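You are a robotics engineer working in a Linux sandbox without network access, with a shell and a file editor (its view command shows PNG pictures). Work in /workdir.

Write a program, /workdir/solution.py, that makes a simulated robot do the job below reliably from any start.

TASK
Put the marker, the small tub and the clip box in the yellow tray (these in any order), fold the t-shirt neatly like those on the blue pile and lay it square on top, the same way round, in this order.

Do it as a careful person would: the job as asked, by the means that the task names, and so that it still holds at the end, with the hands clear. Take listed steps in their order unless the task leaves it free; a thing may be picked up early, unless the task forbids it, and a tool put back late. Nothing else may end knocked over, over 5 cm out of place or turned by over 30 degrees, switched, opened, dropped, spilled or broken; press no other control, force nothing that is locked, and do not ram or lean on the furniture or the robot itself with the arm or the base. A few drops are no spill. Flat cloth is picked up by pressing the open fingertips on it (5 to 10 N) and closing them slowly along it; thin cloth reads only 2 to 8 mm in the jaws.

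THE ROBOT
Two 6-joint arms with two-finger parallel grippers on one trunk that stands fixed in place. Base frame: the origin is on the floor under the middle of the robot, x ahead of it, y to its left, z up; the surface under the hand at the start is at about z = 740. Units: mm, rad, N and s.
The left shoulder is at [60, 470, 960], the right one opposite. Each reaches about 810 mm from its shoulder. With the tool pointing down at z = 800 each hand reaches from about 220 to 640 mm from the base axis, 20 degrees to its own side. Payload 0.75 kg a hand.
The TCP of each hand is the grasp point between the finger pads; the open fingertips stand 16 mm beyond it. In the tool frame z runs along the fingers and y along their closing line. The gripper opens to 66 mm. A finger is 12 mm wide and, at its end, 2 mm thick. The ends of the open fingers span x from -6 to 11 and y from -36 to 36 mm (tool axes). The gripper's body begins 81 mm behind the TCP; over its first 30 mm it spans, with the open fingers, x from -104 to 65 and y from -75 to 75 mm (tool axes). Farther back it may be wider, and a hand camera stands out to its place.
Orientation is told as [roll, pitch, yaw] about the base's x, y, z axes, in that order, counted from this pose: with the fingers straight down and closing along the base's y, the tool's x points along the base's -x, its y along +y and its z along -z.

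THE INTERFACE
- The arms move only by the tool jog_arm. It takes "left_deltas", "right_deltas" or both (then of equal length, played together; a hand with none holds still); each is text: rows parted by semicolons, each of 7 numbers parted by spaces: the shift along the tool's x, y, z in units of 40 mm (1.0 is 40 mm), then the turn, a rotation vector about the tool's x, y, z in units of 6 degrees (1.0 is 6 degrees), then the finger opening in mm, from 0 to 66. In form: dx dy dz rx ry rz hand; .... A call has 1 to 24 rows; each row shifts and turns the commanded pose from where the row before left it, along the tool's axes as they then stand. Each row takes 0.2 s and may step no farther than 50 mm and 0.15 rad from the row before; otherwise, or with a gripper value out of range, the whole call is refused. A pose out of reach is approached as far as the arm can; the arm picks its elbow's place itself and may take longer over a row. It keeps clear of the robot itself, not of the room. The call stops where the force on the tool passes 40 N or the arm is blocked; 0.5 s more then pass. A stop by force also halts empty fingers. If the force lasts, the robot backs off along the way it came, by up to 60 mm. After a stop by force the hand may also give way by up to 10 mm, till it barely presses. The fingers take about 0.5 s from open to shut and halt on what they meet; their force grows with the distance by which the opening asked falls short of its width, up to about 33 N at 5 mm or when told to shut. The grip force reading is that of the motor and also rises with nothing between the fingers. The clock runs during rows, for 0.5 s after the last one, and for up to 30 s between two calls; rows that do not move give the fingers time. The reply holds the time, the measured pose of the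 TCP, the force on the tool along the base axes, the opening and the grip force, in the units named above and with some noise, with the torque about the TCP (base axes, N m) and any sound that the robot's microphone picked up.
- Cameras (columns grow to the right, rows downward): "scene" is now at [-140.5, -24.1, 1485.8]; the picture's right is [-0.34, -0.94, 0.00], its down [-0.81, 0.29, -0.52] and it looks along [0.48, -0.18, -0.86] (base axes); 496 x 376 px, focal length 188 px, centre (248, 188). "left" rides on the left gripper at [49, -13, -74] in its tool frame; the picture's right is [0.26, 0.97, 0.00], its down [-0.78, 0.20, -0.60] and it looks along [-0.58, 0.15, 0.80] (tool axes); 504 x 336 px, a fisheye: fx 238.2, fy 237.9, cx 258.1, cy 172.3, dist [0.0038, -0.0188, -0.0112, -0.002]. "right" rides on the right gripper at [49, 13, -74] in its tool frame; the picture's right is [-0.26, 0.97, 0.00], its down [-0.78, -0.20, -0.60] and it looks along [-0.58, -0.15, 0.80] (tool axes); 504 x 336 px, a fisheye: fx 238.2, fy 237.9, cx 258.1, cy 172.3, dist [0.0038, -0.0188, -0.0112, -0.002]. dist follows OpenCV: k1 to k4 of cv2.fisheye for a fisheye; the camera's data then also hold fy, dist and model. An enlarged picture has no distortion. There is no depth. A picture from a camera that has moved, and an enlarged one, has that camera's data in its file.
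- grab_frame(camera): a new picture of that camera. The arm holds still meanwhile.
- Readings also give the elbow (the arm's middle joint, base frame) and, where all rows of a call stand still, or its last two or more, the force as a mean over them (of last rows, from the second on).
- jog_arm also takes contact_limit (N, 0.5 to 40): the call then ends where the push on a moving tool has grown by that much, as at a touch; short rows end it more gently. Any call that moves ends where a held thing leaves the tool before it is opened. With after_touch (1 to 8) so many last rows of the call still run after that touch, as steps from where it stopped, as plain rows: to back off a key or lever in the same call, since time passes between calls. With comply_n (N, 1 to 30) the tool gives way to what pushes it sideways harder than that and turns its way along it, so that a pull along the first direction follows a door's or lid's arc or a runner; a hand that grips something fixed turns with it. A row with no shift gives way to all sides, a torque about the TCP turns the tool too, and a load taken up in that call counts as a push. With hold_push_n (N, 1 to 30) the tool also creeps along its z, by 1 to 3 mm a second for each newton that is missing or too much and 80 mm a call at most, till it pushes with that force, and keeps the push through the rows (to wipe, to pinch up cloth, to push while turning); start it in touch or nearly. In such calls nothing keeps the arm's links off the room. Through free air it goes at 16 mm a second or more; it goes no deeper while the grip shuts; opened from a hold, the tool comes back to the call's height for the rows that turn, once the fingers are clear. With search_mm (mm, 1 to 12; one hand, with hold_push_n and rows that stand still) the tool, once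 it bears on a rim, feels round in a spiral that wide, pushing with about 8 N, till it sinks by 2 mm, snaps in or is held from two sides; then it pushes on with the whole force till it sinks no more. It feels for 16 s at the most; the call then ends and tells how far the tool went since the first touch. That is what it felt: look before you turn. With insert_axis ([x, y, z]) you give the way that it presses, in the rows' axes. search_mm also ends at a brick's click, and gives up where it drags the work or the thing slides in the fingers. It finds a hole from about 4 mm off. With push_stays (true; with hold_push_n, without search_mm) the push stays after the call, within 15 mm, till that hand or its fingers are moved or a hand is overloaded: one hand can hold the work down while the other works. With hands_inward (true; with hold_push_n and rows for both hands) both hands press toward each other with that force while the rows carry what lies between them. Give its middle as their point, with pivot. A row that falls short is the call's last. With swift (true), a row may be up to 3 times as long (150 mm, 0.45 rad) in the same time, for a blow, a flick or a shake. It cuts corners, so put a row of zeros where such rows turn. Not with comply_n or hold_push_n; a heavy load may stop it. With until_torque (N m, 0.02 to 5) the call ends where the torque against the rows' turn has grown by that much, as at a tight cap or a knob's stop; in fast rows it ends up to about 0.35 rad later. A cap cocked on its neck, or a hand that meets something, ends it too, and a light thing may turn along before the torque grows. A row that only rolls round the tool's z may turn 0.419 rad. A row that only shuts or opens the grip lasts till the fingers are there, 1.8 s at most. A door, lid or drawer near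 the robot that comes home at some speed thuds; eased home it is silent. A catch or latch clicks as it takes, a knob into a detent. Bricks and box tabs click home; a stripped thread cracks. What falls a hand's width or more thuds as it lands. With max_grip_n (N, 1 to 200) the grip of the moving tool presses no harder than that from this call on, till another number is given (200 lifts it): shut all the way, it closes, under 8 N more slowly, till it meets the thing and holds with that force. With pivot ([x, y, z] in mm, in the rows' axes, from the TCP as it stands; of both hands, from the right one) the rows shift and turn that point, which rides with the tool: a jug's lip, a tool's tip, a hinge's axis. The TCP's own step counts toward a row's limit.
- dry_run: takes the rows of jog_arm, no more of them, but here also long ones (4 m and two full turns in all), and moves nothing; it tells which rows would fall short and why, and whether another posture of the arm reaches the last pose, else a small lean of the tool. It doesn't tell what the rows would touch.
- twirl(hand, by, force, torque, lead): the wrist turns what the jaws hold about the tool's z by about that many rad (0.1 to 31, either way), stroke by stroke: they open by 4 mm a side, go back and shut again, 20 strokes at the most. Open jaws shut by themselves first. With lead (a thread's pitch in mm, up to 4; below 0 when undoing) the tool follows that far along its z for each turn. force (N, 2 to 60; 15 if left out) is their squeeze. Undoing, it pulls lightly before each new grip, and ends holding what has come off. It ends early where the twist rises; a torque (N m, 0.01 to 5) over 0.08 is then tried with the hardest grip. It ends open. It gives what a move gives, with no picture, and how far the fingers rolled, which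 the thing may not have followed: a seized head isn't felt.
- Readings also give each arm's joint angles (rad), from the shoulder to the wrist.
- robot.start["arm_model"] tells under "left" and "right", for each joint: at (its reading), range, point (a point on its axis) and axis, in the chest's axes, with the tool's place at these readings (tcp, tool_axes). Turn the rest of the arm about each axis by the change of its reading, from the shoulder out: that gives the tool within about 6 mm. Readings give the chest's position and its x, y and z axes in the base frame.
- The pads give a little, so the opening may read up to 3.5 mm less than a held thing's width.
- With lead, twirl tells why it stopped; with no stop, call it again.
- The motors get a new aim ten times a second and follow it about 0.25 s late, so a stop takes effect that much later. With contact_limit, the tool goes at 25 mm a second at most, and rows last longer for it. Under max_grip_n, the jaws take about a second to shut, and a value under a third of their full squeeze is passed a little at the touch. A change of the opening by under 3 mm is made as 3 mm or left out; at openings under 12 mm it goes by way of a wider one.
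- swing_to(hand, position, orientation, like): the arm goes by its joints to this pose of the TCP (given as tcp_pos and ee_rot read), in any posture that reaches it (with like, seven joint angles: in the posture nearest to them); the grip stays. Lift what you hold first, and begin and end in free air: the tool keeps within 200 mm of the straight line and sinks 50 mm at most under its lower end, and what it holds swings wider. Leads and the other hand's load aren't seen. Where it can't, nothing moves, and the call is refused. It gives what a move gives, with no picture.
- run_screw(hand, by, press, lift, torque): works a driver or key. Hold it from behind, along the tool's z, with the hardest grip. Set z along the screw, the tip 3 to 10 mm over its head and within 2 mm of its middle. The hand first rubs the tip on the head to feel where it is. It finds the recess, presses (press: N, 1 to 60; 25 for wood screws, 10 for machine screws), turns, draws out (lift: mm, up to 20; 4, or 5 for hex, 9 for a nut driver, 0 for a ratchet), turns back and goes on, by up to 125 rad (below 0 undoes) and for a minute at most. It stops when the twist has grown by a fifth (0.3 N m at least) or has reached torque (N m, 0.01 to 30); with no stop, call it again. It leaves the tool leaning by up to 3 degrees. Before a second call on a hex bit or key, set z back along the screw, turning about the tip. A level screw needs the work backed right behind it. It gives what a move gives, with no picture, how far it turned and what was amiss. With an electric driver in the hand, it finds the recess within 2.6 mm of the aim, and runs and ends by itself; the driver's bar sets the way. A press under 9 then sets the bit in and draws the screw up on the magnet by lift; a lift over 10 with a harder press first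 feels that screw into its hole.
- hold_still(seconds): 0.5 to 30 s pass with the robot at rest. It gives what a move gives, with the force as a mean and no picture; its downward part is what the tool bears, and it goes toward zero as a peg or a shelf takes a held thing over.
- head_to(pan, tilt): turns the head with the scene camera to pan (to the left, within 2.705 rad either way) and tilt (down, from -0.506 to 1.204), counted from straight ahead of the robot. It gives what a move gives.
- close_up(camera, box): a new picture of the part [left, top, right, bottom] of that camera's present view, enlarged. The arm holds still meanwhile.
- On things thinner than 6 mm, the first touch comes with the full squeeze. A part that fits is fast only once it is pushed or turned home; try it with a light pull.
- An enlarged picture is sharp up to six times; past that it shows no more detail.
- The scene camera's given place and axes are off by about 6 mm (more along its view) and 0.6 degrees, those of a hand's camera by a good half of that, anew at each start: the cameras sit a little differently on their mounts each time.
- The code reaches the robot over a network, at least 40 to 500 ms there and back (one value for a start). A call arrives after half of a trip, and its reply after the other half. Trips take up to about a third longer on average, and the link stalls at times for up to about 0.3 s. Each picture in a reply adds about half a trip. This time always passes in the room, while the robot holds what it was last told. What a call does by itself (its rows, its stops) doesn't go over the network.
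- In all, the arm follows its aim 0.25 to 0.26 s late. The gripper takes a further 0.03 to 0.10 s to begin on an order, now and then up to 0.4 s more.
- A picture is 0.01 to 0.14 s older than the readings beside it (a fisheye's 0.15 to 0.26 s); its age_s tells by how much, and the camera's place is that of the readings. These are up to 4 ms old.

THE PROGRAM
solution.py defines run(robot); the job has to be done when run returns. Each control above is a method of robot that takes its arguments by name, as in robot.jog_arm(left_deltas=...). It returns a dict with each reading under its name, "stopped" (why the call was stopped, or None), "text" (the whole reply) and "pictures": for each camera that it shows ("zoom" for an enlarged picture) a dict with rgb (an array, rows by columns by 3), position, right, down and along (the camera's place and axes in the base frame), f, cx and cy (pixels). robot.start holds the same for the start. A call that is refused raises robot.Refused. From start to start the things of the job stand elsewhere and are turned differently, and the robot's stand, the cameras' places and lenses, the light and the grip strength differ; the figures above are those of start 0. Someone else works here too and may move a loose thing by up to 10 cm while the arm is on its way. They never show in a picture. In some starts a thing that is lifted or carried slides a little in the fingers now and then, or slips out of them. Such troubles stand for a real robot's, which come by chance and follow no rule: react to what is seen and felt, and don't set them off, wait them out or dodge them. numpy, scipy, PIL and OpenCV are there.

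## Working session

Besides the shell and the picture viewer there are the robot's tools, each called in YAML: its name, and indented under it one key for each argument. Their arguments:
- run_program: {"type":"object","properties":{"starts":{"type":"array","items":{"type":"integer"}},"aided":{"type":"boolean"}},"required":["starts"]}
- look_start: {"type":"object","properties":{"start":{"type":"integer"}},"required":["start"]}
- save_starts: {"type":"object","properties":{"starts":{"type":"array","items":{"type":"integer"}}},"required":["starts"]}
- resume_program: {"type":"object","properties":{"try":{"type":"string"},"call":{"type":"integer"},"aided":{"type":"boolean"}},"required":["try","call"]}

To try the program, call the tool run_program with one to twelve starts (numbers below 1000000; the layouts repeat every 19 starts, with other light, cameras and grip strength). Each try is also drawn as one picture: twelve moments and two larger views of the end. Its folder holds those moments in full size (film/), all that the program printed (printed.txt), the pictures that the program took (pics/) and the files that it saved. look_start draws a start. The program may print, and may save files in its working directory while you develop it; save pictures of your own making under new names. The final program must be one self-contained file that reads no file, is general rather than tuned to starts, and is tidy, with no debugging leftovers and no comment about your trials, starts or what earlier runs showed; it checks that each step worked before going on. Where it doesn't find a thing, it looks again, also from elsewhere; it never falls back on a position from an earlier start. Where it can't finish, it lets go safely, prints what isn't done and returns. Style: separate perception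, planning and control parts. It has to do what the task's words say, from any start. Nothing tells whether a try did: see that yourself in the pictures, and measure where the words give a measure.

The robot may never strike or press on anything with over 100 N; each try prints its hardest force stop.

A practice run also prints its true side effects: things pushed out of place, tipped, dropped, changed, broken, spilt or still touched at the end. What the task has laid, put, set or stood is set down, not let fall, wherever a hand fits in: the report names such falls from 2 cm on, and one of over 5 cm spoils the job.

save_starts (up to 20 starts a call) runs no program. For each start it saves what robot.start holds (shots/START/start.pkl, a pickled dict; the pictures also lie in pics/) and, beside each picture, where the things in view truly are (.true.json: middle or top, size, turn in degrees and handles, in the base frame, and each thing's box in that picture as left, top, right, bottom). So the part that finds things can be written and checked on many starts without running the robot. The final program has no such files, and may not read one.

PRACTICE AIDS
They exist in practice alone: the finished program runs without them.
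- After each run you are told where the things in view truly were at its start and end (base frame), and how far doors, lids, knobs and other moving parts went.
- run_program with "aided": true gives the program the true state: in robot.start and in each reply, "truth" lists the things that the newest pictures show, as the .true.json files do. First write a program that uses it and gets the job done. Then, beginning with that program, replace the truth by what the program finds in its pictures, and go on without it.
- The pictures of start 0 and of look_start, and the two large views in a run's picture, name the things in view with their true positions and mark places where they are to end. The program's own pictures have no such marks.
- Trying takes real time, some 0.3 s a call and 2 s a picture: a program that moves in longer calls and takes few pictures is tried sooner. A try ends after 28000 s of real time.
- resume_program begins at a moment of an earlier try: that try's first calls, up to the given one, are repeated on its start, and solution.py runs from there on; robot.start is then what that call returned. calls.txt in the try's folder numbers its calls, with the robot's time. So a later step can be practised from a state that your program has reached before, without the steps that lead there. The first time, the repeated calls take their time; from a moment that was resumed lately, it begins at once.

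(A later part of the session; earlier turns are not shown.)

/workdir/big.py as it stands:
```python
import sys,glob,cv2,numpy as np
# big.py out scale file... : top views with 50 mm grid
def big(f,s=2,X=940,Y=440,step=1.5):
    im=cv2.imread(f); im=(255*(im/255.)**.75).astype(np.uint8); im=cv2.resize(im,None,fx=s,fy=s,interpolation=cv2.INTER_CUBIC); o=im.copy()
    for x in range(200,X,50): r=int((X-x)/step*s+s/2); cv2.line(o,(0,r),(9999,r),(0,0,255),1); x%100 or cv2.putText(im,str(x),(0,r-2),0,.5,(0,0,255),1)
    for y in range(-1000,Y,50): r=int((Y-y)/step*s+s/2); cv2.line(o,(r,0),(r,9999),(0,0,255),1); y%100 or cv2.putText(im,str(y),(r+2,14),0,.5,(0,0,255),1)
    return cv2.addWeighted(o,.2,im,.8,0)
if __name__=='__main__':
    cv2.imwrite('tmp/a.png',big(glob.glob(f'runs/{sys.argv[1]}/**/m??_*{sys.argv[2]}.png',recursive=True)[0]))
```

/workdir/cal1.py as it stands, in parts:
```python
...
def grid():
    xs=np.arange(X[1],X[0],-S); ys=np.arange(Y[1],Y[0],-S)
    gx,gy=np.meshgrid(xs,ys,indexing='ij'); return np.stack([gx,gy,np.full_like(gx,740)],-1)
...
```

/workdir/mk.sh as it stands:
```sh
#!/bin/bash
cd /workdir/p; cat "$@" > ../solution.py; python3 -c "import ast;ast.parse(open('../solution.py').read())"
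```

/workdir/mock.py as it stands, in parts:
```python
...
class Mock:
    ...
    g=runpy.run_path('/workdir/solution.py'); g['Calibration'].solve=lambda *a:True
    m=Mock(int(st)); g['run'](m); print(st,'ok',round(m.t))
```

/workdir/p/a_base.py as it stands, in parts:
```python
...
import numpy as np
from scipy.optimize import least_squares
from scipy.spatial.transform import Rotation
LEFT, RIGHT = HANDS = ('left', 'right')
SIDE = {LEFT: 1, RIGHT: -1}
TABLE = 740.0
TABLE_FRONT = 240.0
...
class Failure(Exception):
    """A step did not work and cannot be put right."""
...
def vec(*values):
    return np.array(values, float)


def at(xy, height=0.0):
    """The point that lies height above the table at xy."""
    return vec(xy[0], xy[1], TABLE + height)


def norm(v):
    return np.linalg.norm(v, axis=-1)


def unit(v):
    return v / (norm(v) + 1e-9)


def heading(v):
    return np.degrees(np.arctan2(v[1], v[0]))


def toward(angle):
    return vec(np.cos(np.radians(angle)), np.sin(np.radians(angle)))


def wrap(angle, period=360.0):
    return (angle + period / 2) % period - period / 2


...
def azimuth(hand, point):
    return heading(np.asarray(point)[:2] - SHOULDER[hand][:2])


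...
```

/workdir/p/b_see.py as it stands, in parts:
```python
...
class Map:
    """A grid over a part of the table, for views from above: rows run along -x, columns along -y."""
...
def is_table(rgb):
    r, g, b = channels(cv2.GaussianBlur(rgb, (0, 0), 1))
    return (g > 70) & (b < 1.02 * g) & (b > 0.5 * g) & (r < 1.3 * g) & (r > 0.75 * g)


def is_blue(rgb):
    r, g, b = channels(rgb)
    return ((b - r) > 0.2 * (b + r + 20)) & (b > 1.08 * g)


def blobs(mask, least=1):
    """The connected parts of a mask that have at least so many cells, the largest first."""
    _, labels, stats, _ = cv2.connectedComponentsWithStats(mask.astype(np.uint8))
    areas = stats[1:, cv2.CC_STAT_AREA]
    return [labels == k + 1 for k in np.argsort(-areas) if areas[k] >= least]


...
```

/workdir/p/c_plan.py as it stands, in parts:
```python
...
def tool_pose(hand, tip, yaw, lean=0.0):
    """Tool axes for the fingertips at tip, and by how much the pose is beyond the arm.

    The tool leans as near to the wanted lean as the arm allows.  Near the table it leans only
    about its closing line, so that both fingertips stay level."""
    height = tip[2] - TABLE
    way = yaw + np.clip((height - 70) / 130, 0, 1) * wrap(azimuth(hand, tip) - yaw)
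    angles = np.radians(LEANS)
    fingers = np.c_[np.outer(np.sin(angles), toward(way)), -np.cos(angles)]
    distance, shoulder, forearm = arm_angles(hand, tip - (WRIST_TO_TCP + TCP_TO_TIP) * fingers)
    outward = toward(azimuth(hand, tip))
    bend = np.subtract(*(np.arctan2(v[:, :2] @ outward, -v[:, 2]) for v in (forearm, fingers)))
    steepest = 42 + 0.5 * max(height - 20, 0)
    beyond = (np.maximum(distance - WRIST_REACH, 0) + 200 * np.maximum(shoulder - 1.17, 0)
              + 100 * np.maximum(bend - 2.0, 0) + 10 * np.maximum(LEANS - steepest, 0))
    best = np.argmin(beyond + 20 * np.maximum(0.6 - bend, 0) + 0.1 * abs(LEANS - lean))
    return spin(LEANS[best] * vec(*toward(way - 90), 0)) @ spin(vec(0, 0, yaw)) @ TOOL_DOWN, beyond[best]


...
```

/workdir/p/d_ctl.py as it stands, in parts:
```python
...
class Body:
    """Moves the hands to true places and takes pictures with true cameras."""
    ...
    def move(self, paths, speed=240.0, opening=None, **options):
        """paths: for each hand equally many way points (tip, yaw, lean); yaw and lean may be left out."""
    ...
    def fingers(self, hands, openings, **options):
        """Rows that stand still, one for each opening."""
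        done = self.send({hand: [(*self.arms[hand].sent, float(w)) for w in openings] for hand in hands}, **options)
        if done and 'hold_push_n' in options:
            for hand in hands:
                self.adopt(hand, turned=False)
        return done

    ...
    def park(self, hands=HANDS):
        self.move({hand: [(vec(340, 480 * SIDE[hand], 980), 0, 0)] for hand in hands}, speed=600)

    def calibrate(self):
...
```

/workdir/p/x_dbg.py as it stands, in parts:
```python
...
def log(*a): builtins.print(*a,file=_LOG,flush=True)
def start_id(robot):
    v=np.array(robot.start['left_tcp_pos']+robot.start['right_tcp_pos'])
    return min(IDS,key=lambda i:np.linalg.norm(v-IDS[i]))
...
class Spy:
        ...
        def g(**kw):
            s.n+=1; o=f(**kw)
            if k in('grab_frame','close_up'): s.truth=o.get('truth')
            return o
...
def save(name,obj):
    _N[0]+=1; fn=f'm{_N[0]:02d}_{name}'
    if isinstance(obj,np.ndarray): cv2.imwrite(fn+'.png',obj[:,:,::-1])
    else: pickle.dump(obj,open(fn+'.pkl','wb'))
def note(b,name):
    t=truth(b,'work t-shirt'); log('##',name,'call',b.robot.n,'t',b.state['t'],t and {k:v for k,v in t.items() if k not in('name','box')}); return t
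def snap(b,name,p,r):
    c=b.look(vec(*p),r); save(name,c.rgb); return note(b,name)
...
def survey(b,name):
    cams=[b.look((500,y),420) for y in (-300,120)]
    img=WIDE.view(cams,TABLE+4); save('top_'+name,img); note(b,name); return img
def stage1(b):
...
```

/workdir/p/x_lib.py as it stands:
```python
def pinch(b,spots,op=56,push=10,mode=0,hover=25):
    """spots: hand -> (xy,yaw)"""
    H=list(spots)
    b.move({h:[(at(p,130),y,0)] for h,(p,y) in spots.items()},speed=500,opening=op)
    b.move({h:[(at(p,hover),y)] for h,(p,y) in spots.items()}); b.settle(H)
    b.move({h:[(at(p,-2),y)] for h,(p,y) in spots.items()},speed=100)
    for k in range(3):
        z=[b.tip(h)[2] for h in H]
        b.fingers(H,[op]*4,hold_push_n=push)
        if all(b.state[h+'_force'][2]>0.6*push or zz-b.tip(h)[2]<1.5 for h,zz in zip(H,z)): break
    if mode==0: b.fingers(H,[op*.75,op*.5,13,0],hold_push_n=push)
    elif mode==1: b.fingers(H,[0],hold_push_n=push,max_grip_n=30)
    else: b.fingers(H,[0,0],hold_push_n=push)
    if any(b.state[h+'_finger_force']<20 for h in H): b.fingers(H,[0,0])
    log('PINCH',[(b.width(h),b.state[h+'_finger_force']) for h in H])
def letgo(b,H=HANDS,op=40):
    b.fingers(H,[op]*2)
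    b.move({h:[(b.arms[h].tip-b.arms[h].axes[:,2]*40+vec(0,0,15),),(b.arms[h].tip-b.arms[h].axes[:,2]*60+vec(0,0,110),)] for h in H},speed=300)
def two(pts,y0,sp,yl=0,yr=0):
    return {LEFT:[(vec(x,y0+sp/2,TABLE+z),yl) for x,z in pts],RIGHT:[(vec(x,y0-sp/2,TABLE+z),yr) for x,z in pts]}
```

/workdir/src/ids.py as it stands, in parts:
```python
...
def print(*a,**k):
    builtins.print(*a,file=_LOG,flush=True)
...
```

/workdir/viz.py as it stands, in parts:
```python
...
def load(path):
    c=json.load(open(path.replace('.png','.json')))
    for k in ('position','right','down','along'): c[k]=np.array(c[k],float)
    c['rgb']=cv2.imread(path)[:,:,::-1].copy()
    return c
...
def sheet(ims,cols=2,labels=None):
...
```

View /workdir/tmp/a.png

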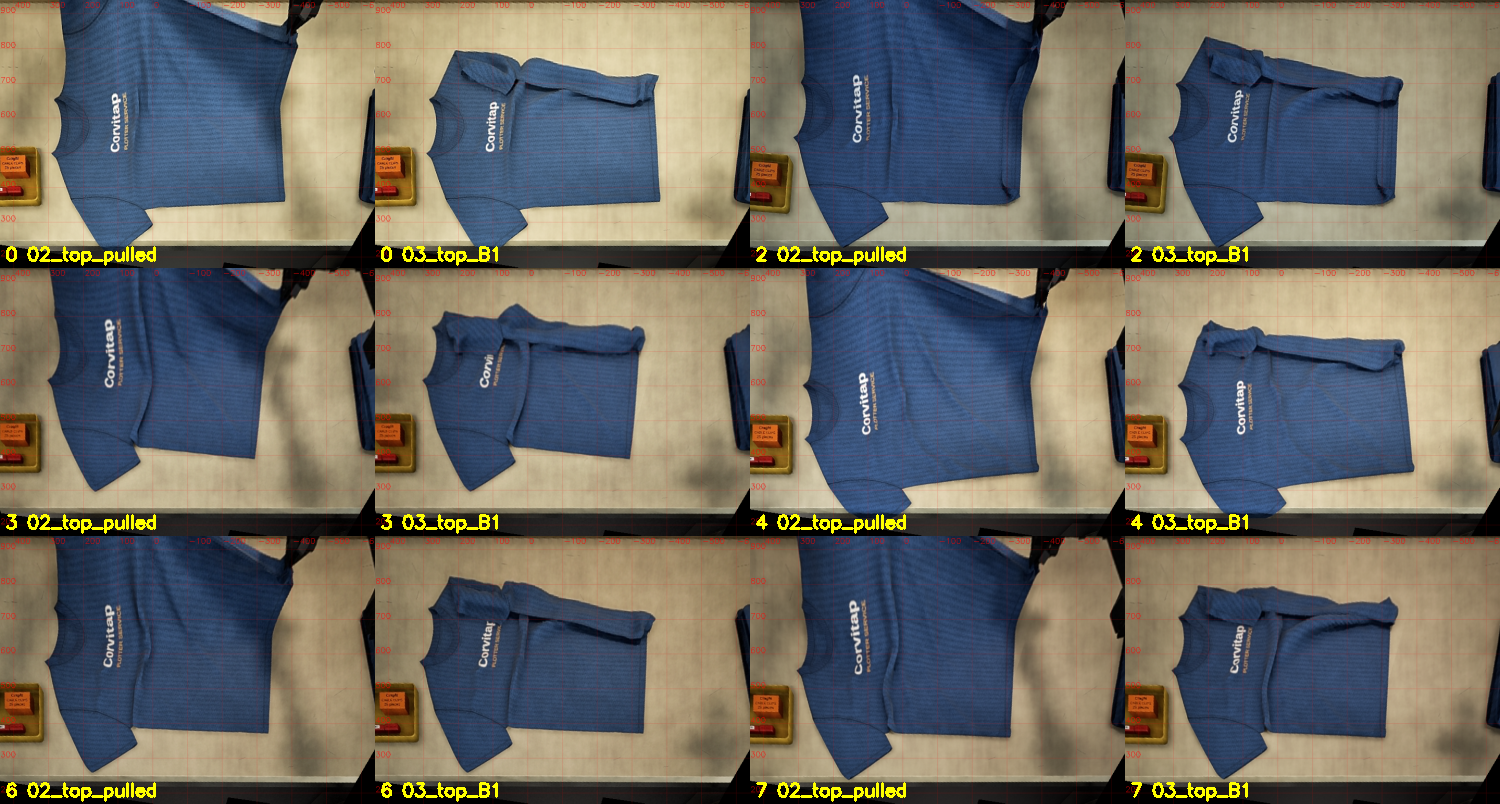

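```bash
cd /workdir && python3 - <<'E'
from big import *
a=[big(glob.glob(f'runs/012_start{s}/**/m??_top_B1.png',recursive=True)[0])[150:1000,150:1150] for s in (0,2)]
cv2.imwrite('tmp/a.png',np.hstack([a[0],a[1][:,:600]]))
E
```

```text
(no output)
```

View /workdir/tmp/a.png

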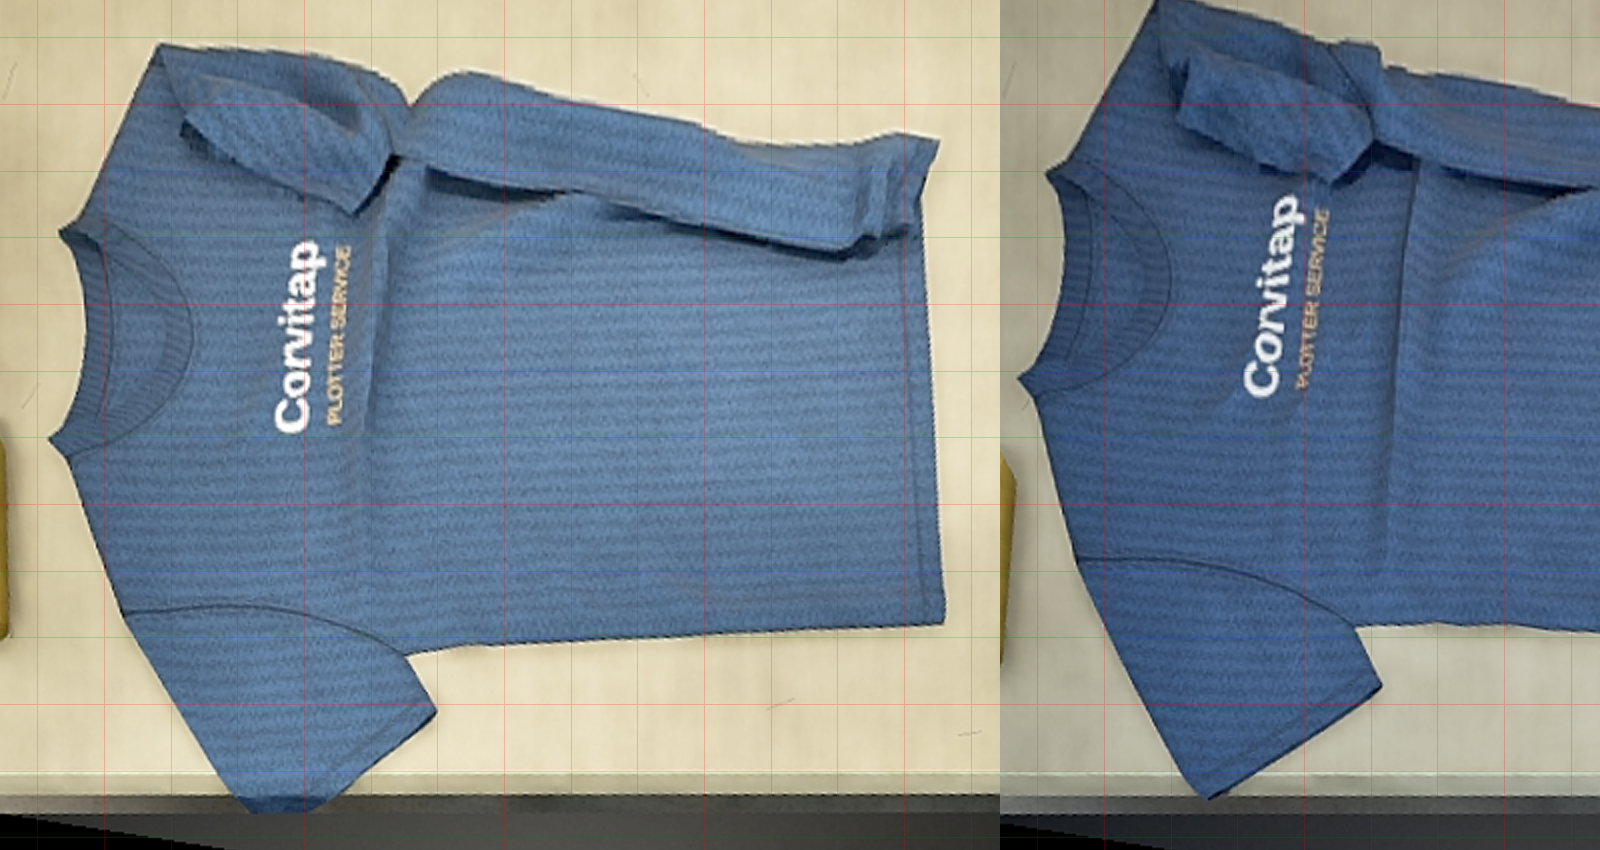

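```bash
cd /workdir && python3 - <<'E'
s=open('p/c_plan.py').read()
s=s.replace("""    way = yaw + np.clip((height - 70) / 130, 0, 1) * wrap(azimuth(hand, tip) - yaw)
""","""    outward, closing = toward(azimuth(hand, tip)), toward(yaw + 90)
    way = heading(outward - np.clip((200 - height) / 130, 0, 1) * (outward @ closing) * closing)
""").replace("""    outward = toward(azimuth(hand, tip))
""","")
open('p/c_plan.py','w').write(s)
s=open('p/a_base.py').read()
s=s.replace("from scipy.optimize","from scipy import ndimage\nfrom scipy.optimize")
open('p/a_base.py','w').write(s)
E
cat > p/b2_cloth.py <<'E'

# ---------------------------------------------------------------- perception: cloth

class Frame:
    """Places on a garment: u runs across it to the left, v from the collar's tips down to the hem."""

    def __init__(self, origin, angle):
        self.origin, self.angle = np.asarray(origin, float), angle
        self.axes = np.array([toward(angle + 90), -toward(angle)])

    def place(self, uv):
        return self.origin + np.asarray(uv, float) @ self.axes

    def local(self, xy):
        return (np.asarray(xy, float)[..., :2] - self.origin) @ self.axes.T


def edge_points(*lines):
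    """Points along lines of (u, v) corners that run round the cloth with u growing at the collar,
    and the directions into the cloth."""
    points, inward = [], []
    for line in lines:
        for a, b in zip(np.array(line, float), np.array(line[1:], float)):
            count = max(int(norm(b - a) / 6), 1)
            points += list(a + np.outer(np.arange(count) + 0.5, b - a) / count)
            inward += [unit(vec(a[1] - b[1], b[0] - a[0]))] * count
    return np.array(points), np.array(inward)


def mirrored(line):
    return [(-u, v) for u, v in line[::-1]]


class Cloth:
    """The outline of blue cloth in a view from above."""

    def __init__(self, grid, rgb, ignore=False):
        self.grid, self.rgb = grid, rgb
        on_table = (grid.xy[..., 0] > TABLE_FRONT + 3) & ~np.asarray(ignore)
        parts = blobs(is_blue(rgb) & on_table, 2000)
        if not parts:
            raise Failure('the t-shirt is not to be seen')
        self.mask = ndimage.binary_fill_holes(parts[0])
        self.bare = is_table(rgb) & on_table & ~self.mask
        self.depth = grid.step * (ndimage.distance_transform_edt(self.mask) - ndimage.distance_transform_edt(~self.mask)
                                  - self.mask + 0.5)

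    def read(self, image, xy):
        return ndimage.map_coordinates(image, np.moveaxis(self.grid.cell(xy), -1, 0)[::-1], float, order=1, mode='nearest')

    def inside(self, xy):
        """How far inside the outline the points lie."""
        return self.read(self.depth, np.atleast_2d(xy))

    def find(self, edge, angles, near=None, within=150.0):
        """The frame in which the edge fits the outline best, and the share of the edge that fits."""
        points, inward = edge
        middle = points.mean(0)
        coarse = 3 * self.grid.step
        sign = cv2.blur(self.mask.astype(np.float32) - self.bare, (5, 5))[::3, ::3]
        xy = self.grid.xy[::3, ::3]
        allowed = True if near is None else norm(xy - near.place(middle)) < within
        half = int(norm(points - middle).max() / coarse) + 5
        best = (-np.inf,)
        for angle in angles:
            kernel, axes = np.zeros((2 * half + 1,) * 2, np.float32), Frame((0, 0), angle).axes
            for side in (1, -1):
                cells = np.round(half - (points - middle + 7 * side * inward) @ axes / coarse).astype(int)
                np.add.at(kernel, tuple(cells.T), side)
            score = np.where(allowed, cv2.filter2D(sign, -1, kernel, borderType=cv2.BORDER_CONSTANT), -np.inf)
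            cell = np.unravel_index(np.argmax(score), score.shape)
            best = max(best, (score[cell], *xy[cell], angle))

        def frame(values):
            return Frame(values[:2] - middle @ Frame((0, 0), values[2]).axes, values[2])

        rough = vec(*best[1:])
        seen = self.read(self.bare | self.mask, frame(rough).place(points - 12 * inward)) > 0.5
        fitted = frame(least_squares(lambda values: np.r_[self.inside(frame(values).place(points)) * seen, (values - rough) / 10],
                                     rough, loss='cauchy', f_scale=2.5, diff_step=1e-4).x)
        return fitted, np.mean(seen & (abs(self.inside(fitted.place(points))) < 5))
E
cat > p/c2_shirt.py <<'E'

SHIRT_LENGTH = 681.0
HALF_HEM = 245.0
COLLAR_LINE = [(0, 23), (45, 17), (77, 0), (86, 17)]
NECK = edge_points(mirrored(COLLAR_LINE + [(206, 62)]), COLLAR_LINE + [(170, 48)])
FOLDED_NECK = edge_points(mirrored(COLLAR_LINE + [(125, 31)]), COLLAR_LINE + [(125, 31)])
FAR_HEM = edge_points([(100, SHIRT_LENGTH), (-170, SHIRT_LENGTH)], [(-HALF_HEM + 3, 600), (-HALF_HEM + 10, 400)])
E
cat > tcl.py <<'E'
import sys,glob,runpy,time
exec(''.join(open('/workdir/p/'+f).read() for f in ('a_base.py','b_see.py','b2_cloth.py','c_plan.py','c2_shirt.py')))
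from viz import sheet
WIDE=Map((170,940),(-640,440),1.5)
def draw(img,fr,edge,col=(255,0,0)):
    for p in WIDE.cell(fr.place(edge[0])): cv2.circle(img,tuple(int(round(v)) for v in p),1,col,-1)
if __name__=='__main__':
    ims=[]
    for f in sorted(glob.glob('runs/01[12]_start[0279]/**/*top_B1.png',recursive=True)):
        rgb=cv2.imread(f)[:,:,::-1].copy(); t=time.time(); c=Cloth(WIDE,rgb,WIDE.xy[...,1]<-500)
        for e in (NECK,FAR_HEM):
            fr,s=c.find(e,range(60,121,3)); draw(rgb,fr,e); print(f[:16],fr.origin.round(),round(fr.angle,1),round(s,2),round(time.time()-t,2))
        ims.append(cv2.resize(rgb[:,:,::-1],None,fx=.55,fy=.55,interpolation=cv2.INTER_AREA))
    cv2.imwrite('tmp/a.png',sheet(ims,4,['']*len(ims)))
E
python3 tcl.py
```

```text
runs/011_start0/ [499. 216.] 80.8 0.55 0.1
runs/011_start0/ [509. 314.] 85.1 0.96 0.15
runs/011_start2/ [576. 160.] 65.9 0.69 0.09
runs/011_start2/ [470. 281.] 90.6 0.6 0.15
runs/011_start7/ [414. 234.] 104.1 0.99 0.09
runs/011_start7/ [375. 243.] 103.2 0.71 0.14
runs/011_start9/ [425. 241.] 102.5 0.99 0.08
runs/011_start9/ [377. 246.] 103.8 0.76 0.14
runs/012_start0/ [571. 286.] 87.1 0.97 0.08
runs/012_start0/ [477. 310.] 93.1 0.67 0.14
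runs/012_start2/ [621. 305.] 82.1 0.99 0.09
runs/012_start2/ [511. 341.] 87.5 0.67 0.14
runs/012_start7/ [626. 294.] 82.7 0.93 0.09
runs/012_start7/ [546. 367.] 87.4 0.77 0.14
```

View /workdir/tmp/a.png

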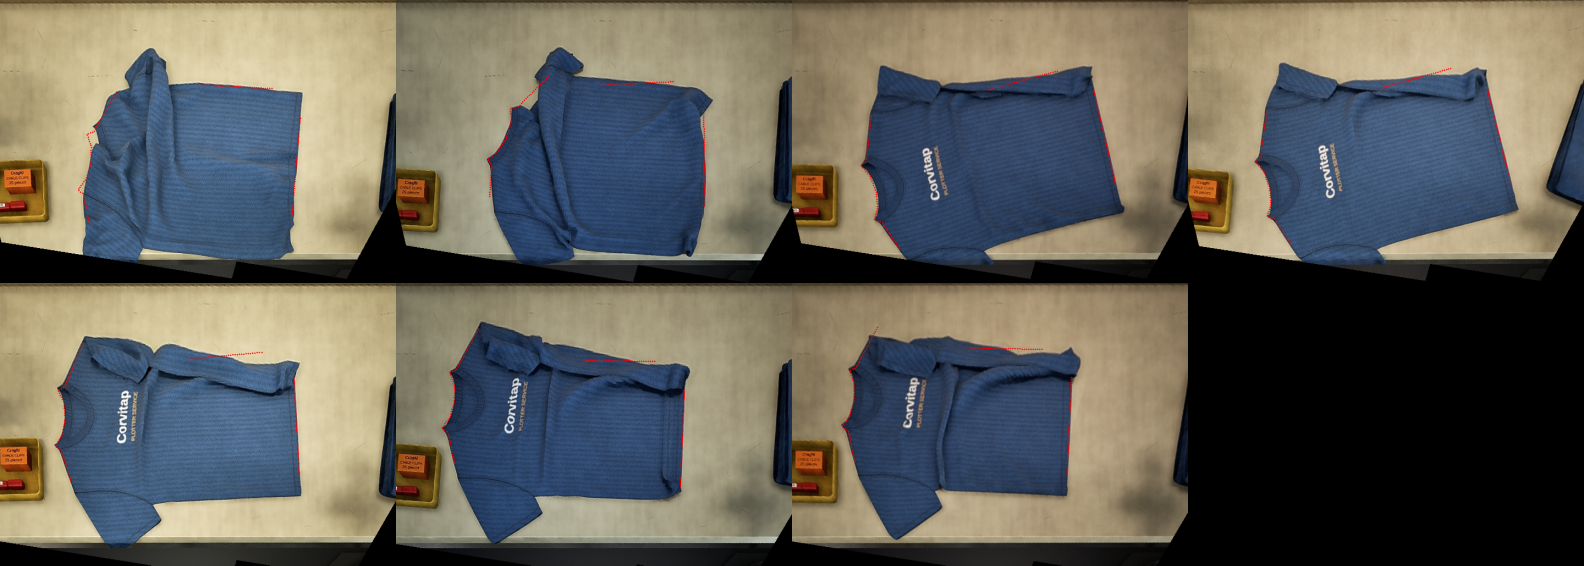

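```bash
cd /workdir && python3 - <<'E'
import pickle
s=pickle.load(open('shots/0/start.pkl','rb'))
for h in('left','right'): print([(j['at'],j['range']) for j in s['arm_model'][h]['joints']] if 'joints' in s['arm_model'][h] else s['arm_model'][h])
E
cat >> p/c2_shirt.py <<'E'
FAR_FOLD_HEM = edge_points([(100, SHIRT_LENGTH), (-143, SHIRT_LENGTH), (-143, 400)])
E
cat > p/x2.py <<'E'
def pair(rows,yl=0,yr=0):
    return {LEFT:[(vec(r[0],r[1],TABLE+r[2]),yl) for r in rows],RIGHT:[(vec(r[3],r[4],TABLE+r[5]),yr) for r in rows]}
def cloth(b,name):
    return Cloth(WIDE,survey(b,name),WIDE.xy[...,1]<-505)
def find(c,edge,angles=range(60,121,3),**k):
    fr,s=c.find(edge,angles,**k); log('FIND',fr.origin,round(fr.angle,1),round(s,2)); return fr
def release(b,away,op=40):
    b.fingers(HANDS,[op]*2)
    b.move({h:[(b.arms[h].tip+vec(0,0,45),),(b.arms[h].tip+vec(*away,130),)] for h in HANDS},speed=300)
def run(robot):
    v=[0,2,3,4,6,7].index(start_id(robot))
    b=Body(robot); log('cal',b.calibrate(),time.time()-_T0); c=b.calibration
    save('cal',(c.scene,c.arm,c.mount))
    stage1(b); b.park(); note(b,'ready')
    pinch(b,{LEFT:((420,-8),-50),RIGHT:((334,-403),-23)},mode=2,hover=35)
    sp=535; y0=-80
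    p=two([(480,680)],y0,sp); p[LEFT].insert(0,(vec(430,40,950),-50)); p[RIGHT].insert(0,(vec(350,-400,950),0))
    b.move(p,speed=400)
    b.move(two([(300,560),(205,540),(215,260),(300,100)],y0,sp))
    b.move(pair([(700,180,90,600,-330,70),(750,170,25,660,-330,20)]))
    letgo(b); b.park(); c=cloth(b,'B1')
    neck=find(c,NECK); hem=find(c,FAR_HEM)
    pinch(b,{LEFT:(neck.place((-143,64)),neck.angle-180),RIGHT:(hem.place((-143,655)),hem.angle-180)},mode=2,op=[56,56,44][v%3])
    y0=-90; sp=605
    b.move(two([(480,200),(215,400),(215,250),(300,110),(540,60),(590,15)],y0,sp,-90,-90))
    release(b,(0,0)); b.park(); c=cloth(b,'far')
    neck=find(c,FOLDED_NECK); hem=find(c,FAR_FOLD_HEM)
    P={LEFT:neck.place((143,64)),RIGHT:hem.place((143,655))}
    pinch(b,{LEFT:(P[LEFT],neck.angle-180),RIGHT:(P[RIGHT],hem.angle-180)},mode=2,op=[56,56,44][v%3])
    top=[240,190][v%2]; d=unit(P[LEFT]-P[RIGHT]); m=(P[LEFT]+P[RIGHT])/2; a=toward(heading(d)-90)
    b.move({h:[(at(m+SIDE[h]*d*300+a*x,z),) for x,z in ((40,80),(top-25,top))] for h in HANDS},speed=200)
    snap(b,'lift',(450,-90,850),450)
    b.move({h:[(at(m+SIDE[h]*d*300+a*x,z),) for x,z in ((70,90),(5,15))] for h in HANDS},speed=150)
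    release(b,(0,0)); b.park(); c=cloth(b,'near')
    neck=find(c,FOLDED_NECK); hem=find(c,FAR_FOLD_HEM)
    mid=neck.origin+372*unit(hem.place((0,681))-neck.origin); fr=Frame(mid,heading(neck.origin-mid))
    pinch(b,{LEFT:(fr.place((118,0)),fr.angle-90-10),RIGHT:(fr.place((-118,0)),fr.angle-90)},mode=2,op=[56,66][v//3],push=[10,15][v//3])
    def line(c,ang,z,half=120): f=Frame(c,ang); return {h:(at(f.place((SIDE[h]*half,0)),z),ang-90) for h in HANDS}
    def go(rows,**k): L=[line(*r) for r in rows]; b.move({h:[l[h] for l in L] for h in HANDS},**k)
    go([(mid,fr.angle,60),(mid+vec(20,60),fr.angle,330),((470,20),60,420),((530,80),30,420),((620,130),0,410)],speed=200)
    snap(b,'hang',(620,130,950),400)
    go([((620,130),0,375),((330,130),0,80),((262,130),0,20)],speed=150)
    release(b,(0,0),op=50); b.park(); cloth(b,'packet'); snap(b,'packet',(440,130,750),300)
E
./mk.sh a_base.py b_see.py b2_cloth.py c_plan.py c2_shirt.py d_ctl.py x_dbg.py x_lib.py x2.py
python3 - <<'E'
s=open('/workdir/mock.py').read()
s=s.replace("    m=Mock(int(st))","""    if 'Cloth' in g and os.environ.get('FAKE','1')=='1':
        g['Cloth'].__init__=lambda *a,**k:None
        g['Cloth'].find=lambda s,e,angles,**k:(g['Frame']((445,277),90),1.)
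    m=Mock(int(st))""")
open('/workdir/mock.py','w').write(s)
E
python3 mock.py 0 7 2>&1 | tail -12
```

```text
{'at': [0.699, 0.09285, 0.0, 1.41616, -0.00017, 1.64462, 0.69743], 'range': [[-3.05433, 3.05433], [-1.81514, 1.22173], [0.0, 0.0], [0.03491, 3.10669], [-3.05433, 3.05433], [-1.8326, 2.19911], [-3.05433, 3.05433]], 'point': [[60.0, 470.0, -48.1], [60.0, 470.0, 0.0], [60.0, 470.0, 0.0], [126.7, 413.9, 293.2], [279.5, 285.5, 305.5], [355.9, 221.3, 311.7], [354.9, 222.1, 207.0]], 'axis': [[0.0, 0.0, -1.0], [0.6434, 0.7655, 0.0], [0.0, 0.0, 0.0], [0.6434, 0.7655, 0.0], [-0.764, 0.6422, -0.0617], [0.6434, 0.7655, 0.0002], [0.0091, -0.0078, 0.9999]], 'slides': [False, False, False, False, False, False, False], 'tcp': [354.2, 222.8, 112.0], 'tool_axes': [[-1.0, 0.0008, 0.0083], [0.0008, 1.0, 0.0078], [-0.0083, 0.0078, -0.9999]]}
{'at': [0.90076, 0.26616, 0.0, 1.25542, 0.00052, 1.63345, 0.89902], 'range': [[-3.05433, 3.05433], [-1.81514, 1.22173], [0.0, 0.0], [0.03491, 3.10669], [-3.05433, 3.05433], [-1.8326, 2.19911], [-3.05433, 3.05433]], 'point': [[60.0, -470.0, -48.0], [60.0, -470.0, 0.0], [60.0, -470.0, 0.0], [144.7, -363.1, 273.8], [268.8, -206.6, 283.6], [330.8, -128.3, 288.5], [329.9, -129.4, 183.8]], 'axis': [[0.0, 0.0, 1.0], [-0.7838, 0.6211, 0.0], [0.0, 0.0, 0.0], [-0.7838, 0.6211, 0.0], [0.6203, 0.7828, 0.0492], [-0.7838, 0.621, 0.0005], [-0.0087, -0.0102, -0.9999]], 'slides': [False, False, False, False, False, False, False], 'tcp': [329.1, -130.3, 88.8], 'tool_axes': [[-1.0, -0.0008, 0.008], [-0.0009, 0.9999, -0.0102], [-0.008, -0.0102, -0.9999]]}
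REACH left [739. 170. 786.] 617
REACH left [739. 170. 786.] 617
REACH left [739. 170. 786.] 617
0 ok 163
REACH left [739. 170. 786.] 617
REACH left [739. 170. 786.] 617
REACH left [739. 170. 786.] 617
7 ok 160
```

```bash
cd /workdir && sed -i 's/(700,180,90,600,-330,70),(750,170,25,660,-330,20)/(720,200,100,620,-310,70),(735,200,25,660,-305,20)/' p/x2.py && ./mk.sh a_base.py b_see.py b2_cloth.py c_plan.py c2_shirt.py d_ctl.py x_dbg.py x_lib.py x2.py && python3 mock.py 0
```

```text
0 ok 163
```

run_program:
  starts: [0,2,3,4,6,7]
  aided: true

```text
start 0: the program ran to its end; ended at 255 s after 155 calls; force stops 0; side effects: none; picture: runs/013_start0/film.png
truly, at the start (base frame, mm): marker middle [644.0, 165.0, 750.0], turned -50.0 degrees; yellow tray top [347.0, 167.0, 744.0], turned -89.0 degrees; small tub middle [491.0, 227.0, 763.0], turned -79.0 degrees; clip box middle [515.0, 84.0, 754.0], turned -105.0 degrees; work t-shirt middle [543.0, -171.0, 757.0], its own corners (two of the hem, then the upper outer ends) [[769.0, -450.0, 742.0], [291.0, -436.0, 742.0], [457.0, 14.0, 743.0], [637.0, -1.0, 741.0]], the middle of its top edge [566.0, -48.0, 776.0], 49% lying open; yellow tray middle [347.0, 167.0, 755.0], turned -89.0 degrees
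truly, at the end (base frame, mm): marker middle [379.0, 441.0, 754.0], turned -89.0 degrees; yellow tray top [418.0, 430.0, 744.0], turned -89.0 degrees; small tub middle [449.0, 475.0, 767.0], turned -84.0 degrees; clip box middle [448.0, 381.0, 758.0], turned -88.0 degrees; work t-shirt middle [414.0, 128.0, 753.0], its own corners (two of the hem, then the upper outer ends) [[530.0, 315.0, 742.0], [545.0, -5.0, 749.0], [511.0, 78.0, 745.0], [530.0, 252.0, 743.0]], the middle of its top edge [589.0, 118.0, 742.0], 35% lying open; yellow tray middle [418.0, 430.0, 755.0], turned -89.0 degrees; folded blue t-shirt middle [508.0, -749.0, 769.0], turned -95.0 degrees; folded blue t-shirt middle [525.0, -752.0, 749.0], turned -97.0 degrees

start 2: the program crashed; ended at 140 s after 100 calls; force stops 0; side effects: none; picture: runs/013_start2/film.png
truly, at the start (base frame, mm): marker middle [660.0, 170.0, 750.0], turned -77.0 degrees; yellow tray top [356.0, 161.0, 744.0], turned -94.0 degrees; small tub middle [513.0, 242.0, 763.0], turned -73.0 degrees; clip box middle [518.0, 136.0, 754.0], turned -93.0 degrees; work t-shirt middle [543.0, -171.0, 757.0], its own corners (two of the hem, then the upper outer ends) [[769.0, -450.0, 742.0], [291.0, -436.0, 742.0], [457.0, 14.0, 743.0], [637.0, -1.0, 741.0]], the middle of its top edge [566.0, -48.0, 776.0], 49% lying open; yellow tray middle [356.0, 161.0, 755.0], turned -94.0 degrees
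truly, at the end (base frame, mm): marker middle [371.0, 429.0, 754.0], turned -94.0 degrees; yellow tray top [409.0, 426.0, 744.0], turned -94.0 degrees; small tub middle [444.0, 471.0, 767.0], turned -72.0 degrees; clip box middle [430.0, 381.0, 758.0], turned -94.0 degrees; work t-shirt middle [469.0, -17.0, 735.0], its own corners (two of the hem, then the upper outer ends) [[299.0, -393.0, 760.0], [637.0, -315.0, 750.0], [730.0, 203.0, 747.0], [225.0, 95.0, 579.0]], the middle of its top edge [415.0, 272.0, 742.0], 87% lying open; yellow tray middle [409.0, 426.0, 755.0], turned -94.0 degrees; folded blue t-shirt middle [567.0, -739.0, 749.0], turned -94.0 degrees; folded blue t-shirt middle [550.0, -740.0, 769.0], turned -91.0 degrees
Traceback (most recent call last):
  File "solution.py", line 727, in run
    pinch(b,{LEFT:(neck.place((-143,64)),neck.angle-180),RIGHT:(hem.place((-143,655)),hem.angle-180)},mode=2,op=[56,56,44][v%3])
    ~~~~~^^^^^^^^^^^^^^^^^^^^^^^^^^^^^^^^^^^^^^^^^^^^^^^^^^^^^^^^^^^^^^^^^^^^^^^^^^^^^^^^^^^^^^^^^^^^^^^^^^^^^^^^^^^^^^^^^^^^^^^
  File "solution.py", line 689, in pinch
    b.move({h:[(at(p,hover),y)] for h,(p,y) in spots.items()}); b.settle(H)
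    ~~~~~~^^^^^^^^^^^^^^^^^^^^^^^^^^^^^^^^^^^^^^^^^^^^^^^^^^^^
  File "solution.py", line 536, in move
    raise Failure('no smooth path for the hands')
<run_path>.Failure: no smooth path for the hands

start 3: the program ran to its end; ended at 256 s after 152 calls; force stops 0; side effects: none; picture: runs/013_start3/film.png
truly, at the start (base frame, mm): marker middle [569.0, 117.0, 750.0], turned -92.0 degrees; yellow tray top [346.0, 233.0, 744.0], turned -90.0 degrees; small tub middle [494.0, 239.0, 763.0], turned -80.0 degrees; clip box middle [497.0, 126.0, 754.0], turned -131.0 degrees; work t-shirt middle [543.0, -171.0, 757.0], its own corners (two of the hem, then the upper outer ends) [[769.0, -450.0, 742.0], [291.0, -436.0, 742.0], [457.0, 14.0, 743.0], [637.0, -1.0, 741.0]], the middle of its top edge [566.0, -48.0, 776.0], 49% lying open; yellow tray middle [346.0, 233.0, 755.0], turned -90.0 degrees
truly, at the end (base frame, mm): marker middle [383.0, 423.0, 754.0], turned -90.0 degrees; yellow tray top [422.0, 430.0, 744.0], turned -90.0 degrees; small tub middle [453.0, 483.0, 767.0], turned -79.0 degrees; clip box middle [444.0, 391.0, 758.0], turned -90.0 degrees; work t-shirt middle [404.0, 135.0, 754.0], its own corners (two of the hem, then the upper outer ends) [[515.0, 289.0, 743.0], [520.0, 41.0, 749.0], [483.0, 110.0, 746.0], [511.0, 215.0, 741.0]], the middle of its top edge [584.0, 116.0, 742.0], 34% lying open; yellow tray middle [422.0, 430.0, 755.0], turned -90.0 degrees; folded blue t-shirt middle [594.0, -725.0, 769.0], turned -80.0 degrees; folded blue t-shirt middle [608.0, -709.0, 749.0], turned -83.0 degrees

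start 4: the program ran to its end; ended at 255 s after 148 calls; force stops 0; side effects: none; picture: runs/013_start4/film.png
truly, at the start (base frame, mm): marker middle [609.0, 145.0, 750.0], turned -73.0 degrees; yellow tray top [362.0, 210.0, 744.0], turned -90.0 degrees; small tub middle [504.0, 238.0, 763.0], turned -73.0 degrees; clip box middle [497.0, 127.0, 754.0], turned -101.0 degrees; work t-shirt middle [543.0, -171.0, 757.0], its own corners (two of the hem, then the upper outer ends) [[769.0, -449.0, 742.0], [292.0, -436.0, 742.0], [457.0, 14.0, 743.0], [637.0, 0.0, 741.0]], the middle of its top edge [566.0, -48.0, 776.0], 49% lying open; yellow tray middle [362.0, 210.0, 755.0], turned -90.0 degrees
truly, at the end (base frame, mm): marker middle [372.0, 425.0, 754.0], turned -90.0 degrees; yellow tray top [415.0, 428.0, 744.0], turned -90.0 degrees; small tub middle [446.0, 471.0, 767.0], turned -71.0 degrees; clip box middle [438.0, 384.0, 758.0], turned -91.0 degrees; work t-shirt middle [413.0, 131.0, 753.0], its own corners (two of the hem, then the upper outer ends) [[512.0, 324.0, 742.0], [523.0, 40.0, 745.0], [511.0, 128.0, 744.0], [523.0, 264.0, 743.0]], the middle of its top edge [599.0, 119.0, 742.0], 34% lying open; yellow tray middle [415.0, 428.0, 755.0], turned -90.0 degrees; folded blue t-shirt middle [556.0, -735.0, 769.0], turned -82.0 degrees; folded blue t-shirt middle [570.0, -721.0, 749.0], turned -84.0 degrees

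start 6: the program crashed; ended at 191 s after 122 calls; force stops 0; side effects: none; picture: runs/013_start6/film.png
truly, at the start (base frame, mm): marker middle [624.0, 192.0, 750.0], turned -71.0 degrees; yellow tray top [365.0, 190.0, 744.0], turned -90.0 degrees; small tub middle [505.0, 253.0, 763.0], turned -78.0 degrees; clip box middle [510.0, 139.0, 754.0], turned -102.0 degrees; work t-shirt middle [543.0, -171.0, 757.0], its own corners (two of the hem, then the upper outer ends) [[769.0, -450.0, 742.0], [291.0, -436.0, 742.0], [457.0, 14.0, 743.0], [637.0, -1.0, 741.0]], the middle of its top edge [566.0, -48.0, 776.0], 49% lying open; yellow tray middle [365.0, 190.0, 755.0], turned -90.0 degrees
truly, at the end (base frame, mm): marker middle [388.0, 424.0, 754.0], turned -89.0 degrees; yellow tray top [426.0, 425.0, 744.0], turned -90.0 degrees; small tub middle [457.0, 474.0, 767.0], turned -82.0 degrees; clip box middle [451.0, 378.0, 758.0], turned -89.0 degrees; work t-shirt middle [420.0, -53.0, 737.0], its own corners (two of the hem, then the upper outer ends) [[229.0, -416.0, 717.0], [639.0, -383.0, 752.0], [397.0, 126.0, 741.0], [209.0, 118.0, 606.0]], the middle of its top edge [458.0, 250.0, 742.0], 71% lying open; yellow tray middle [426.0, 425.0, 755.0], turned -90.0 degrees
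Traceback (most recent call last):
  File "solution.py", line 733, in run
    pinch(b,{LEFT:(P[LEFT],neck.angle-180),RIGHT:(P[RIGHT],hem.angle-180)},mode=2,op=[56,56,44][v%3])
    ~~~~~^^^^^^^^^^^^^^^^^^^^^^^^^^^^^^^^^^^^^^^^^^^^^^^^^^^^^^^^^^^^^^^^^^^^^^^^^^^^^^^^^^^^^^^^^^^^
  File "solution.py", line 690, in pinch
    b.move({h:[(at(p,-2),y)] for h,(p,y) in spots.items()},speed=100)
    ~~~~~~^^^^^^^^^^^^^^^^^^^^^^^^^^^^^^^^^^^^^^^^^^^^^^^^^^^^^^^^^^^
  File "solution.py", line 536, in move
    raise Failure('no smooth path for the hands')
<run_path>.Failure: no smooth path for the hands

start 7: the program ran to its end; ended at 202 s after 148 calls; force stops 1, the hardest at 40 N; side effects: none; picture: runs/013_start7/film.png
truly, at the start (base frame, mm): marker middle [575.0, 169.0, 750.0], turned -88.0 degrees; yellow tray top [344.0, 221.0, 744.0], turned -91.0 degrees; small tub middle [502.0, 232.0, 763.0], turned -48.0 degrees; clip box middle [497.0, 105.0, 754.0], turned -74.0 degrees; work t-shirt middle [543.0, -171.0, 757.0], its own corners (two of the hem, then the upper outer ends) [[769.0, -450.0, 742.0], [291.0, -436.0, 742.0], [457.0, 14.0, 743.0], [637.0, -1.0, 741.0]], the middle of its top edge [566.0, -48.0, 776.0], 49% lying open; yellow tray middle [344.0, 221.0, 755.0], turned -91.0 degrees
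truly, at the end (base frame, mm): marker middle [379.0, 424.0, 754.0], turned -92.0 degrees; yellow tray top [417.0, 428.0, 744.0], turned -92.0 degrees; small tub middle [453.0, 476.0, 767.0], turned -47.0 degrees; clip box middle [440.0, 381.0, 758.0], turned -92.0 degrees; work t-shirt middle [422.0, 137.0, 759.0], its own corners (two of the hem, then the upper outer ends) [[491.0, 202.0, 742.0], [483.0, 85.0, 742.0], [489.0, 68.0, 741.0], [523.0, 288.0, 741.0]], the middle of its top edge [595.0, 144.0, 759.0], 31% lying open; yellow tray middle [417.0, 428.0, 755.0], turned -92.0 degrees; folded blue t-shirt middle [534.0, -762.0, 769.0], turned -97.0 degrees; folded blue t-shirt middle [550.0, -763.0, 749.0], turned -100.0 degrees
```

```bash
cd /workdir && python3 ms.py 013 top_ 4 tmp/a.png 0,2,3,4,6,7; for s in 0 2 3 4 6 7; do echo $s; grep -h -e PINCH -e FIND $(find runs/013_start$s -name log.txt) | cut -c1-60 | tr '\n' ' '; done
```

```text
0
PINCH [(5.7, 24.5), (7.6, 5.9)] FIND [463.2 328.3] 92.3 0.87 FIND [465.3 354.2] 88.9 0.73 PINCH [(3.2, 32.5), (3.8, 13.3)] FIND [446.3 264.7] 91.0 0.95 FIND [444.  256.2] 92.0 0.94 PINCH [(4.0, 32.4), (5.5, 20.8)] FIND [430.3 266.8] 92.4 1.0 FIND [454.7 260.5] 90.4 0.88 PINCH [(5.5, 23.2), (6.7, 19.5)] 2
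PINCH [(4.8, 28.7), (3.4, 33.0)] FIND [408.  298.3] 98.4 0.96 FIND [426.7 308.9] 98.2 0.82 3
PINCH [(4.4, 20.0), (3.6, 32.9)] FIND [410.9 305.7] 96.4 0.88 FIND [427.2 322.1] 95.8 0.95 PINCH [(3.6, 12.6), (6.3, 6.0)] FIND [468.9 268.1] 88.0 0.95 FIND [445.9 271. ] 89.9 0.93 PINCH [(5.8, 4.3), (3.1, 32.7)] FIND [456.9 270.7] 90.3 0.93 FIND [446.8 273.1] 89.7 0.84 PINCH [(6.6, 20.0), (6.6, 20.6)] 4
PINCH [(3.8, 33.4), (3.6, 21.3)] FIND [417.8 305.3] 96.8 0.87 FIND [409.2 311.2] 97.0 0.68 PINCH [(3.6, 14.1), (4.4, 8.4)] FIND [457.7 266.6] 90.2 0.95 FIND [430.5 264.7] 91.9 0.92 PINCH [(3.6, 32.7), (3.4, 33.0)] FIND [441.2 269.6] 91.4 1.0 FIND [439.1 266.7] 90.0 0.86 PINCH [(6.3, 15.0), (6.3, 16.5)] 6
PINCH [(6.1, 21.3), (3.5, 29.9)] FIND [408.3 304.7] 96.2 0.91 FIND [414.2 312.1] 96.8 0.86 PINCH [(6.1, 4.8), (5.1, 29.5)] FIND [458.8 269.1] 88.3 1.0 FIND [459.3 268.7] 90.0 0.78 7
PINCH [(4.2, 23.1), (3.8, 28.0)] FIND [404.  303.5] 97.5 0.81 FIND [420.5 321.9] 94.3 0.87 PINCH [(7.0, 4.9), (5.2, 4.1)] FIND [440.9 273.1] 88.8 0.98 FIND [399.9 282.1] 94.0 0.67 PINCH [(7.3, 3.7), (2.1, 27.7)] FIND [436.1 279.3] 88.7 1.0 FIND [429.8 288.9] 90.6 0.77 PINCH [(3.1, 27.9), (4.2, 17.4)] 
```

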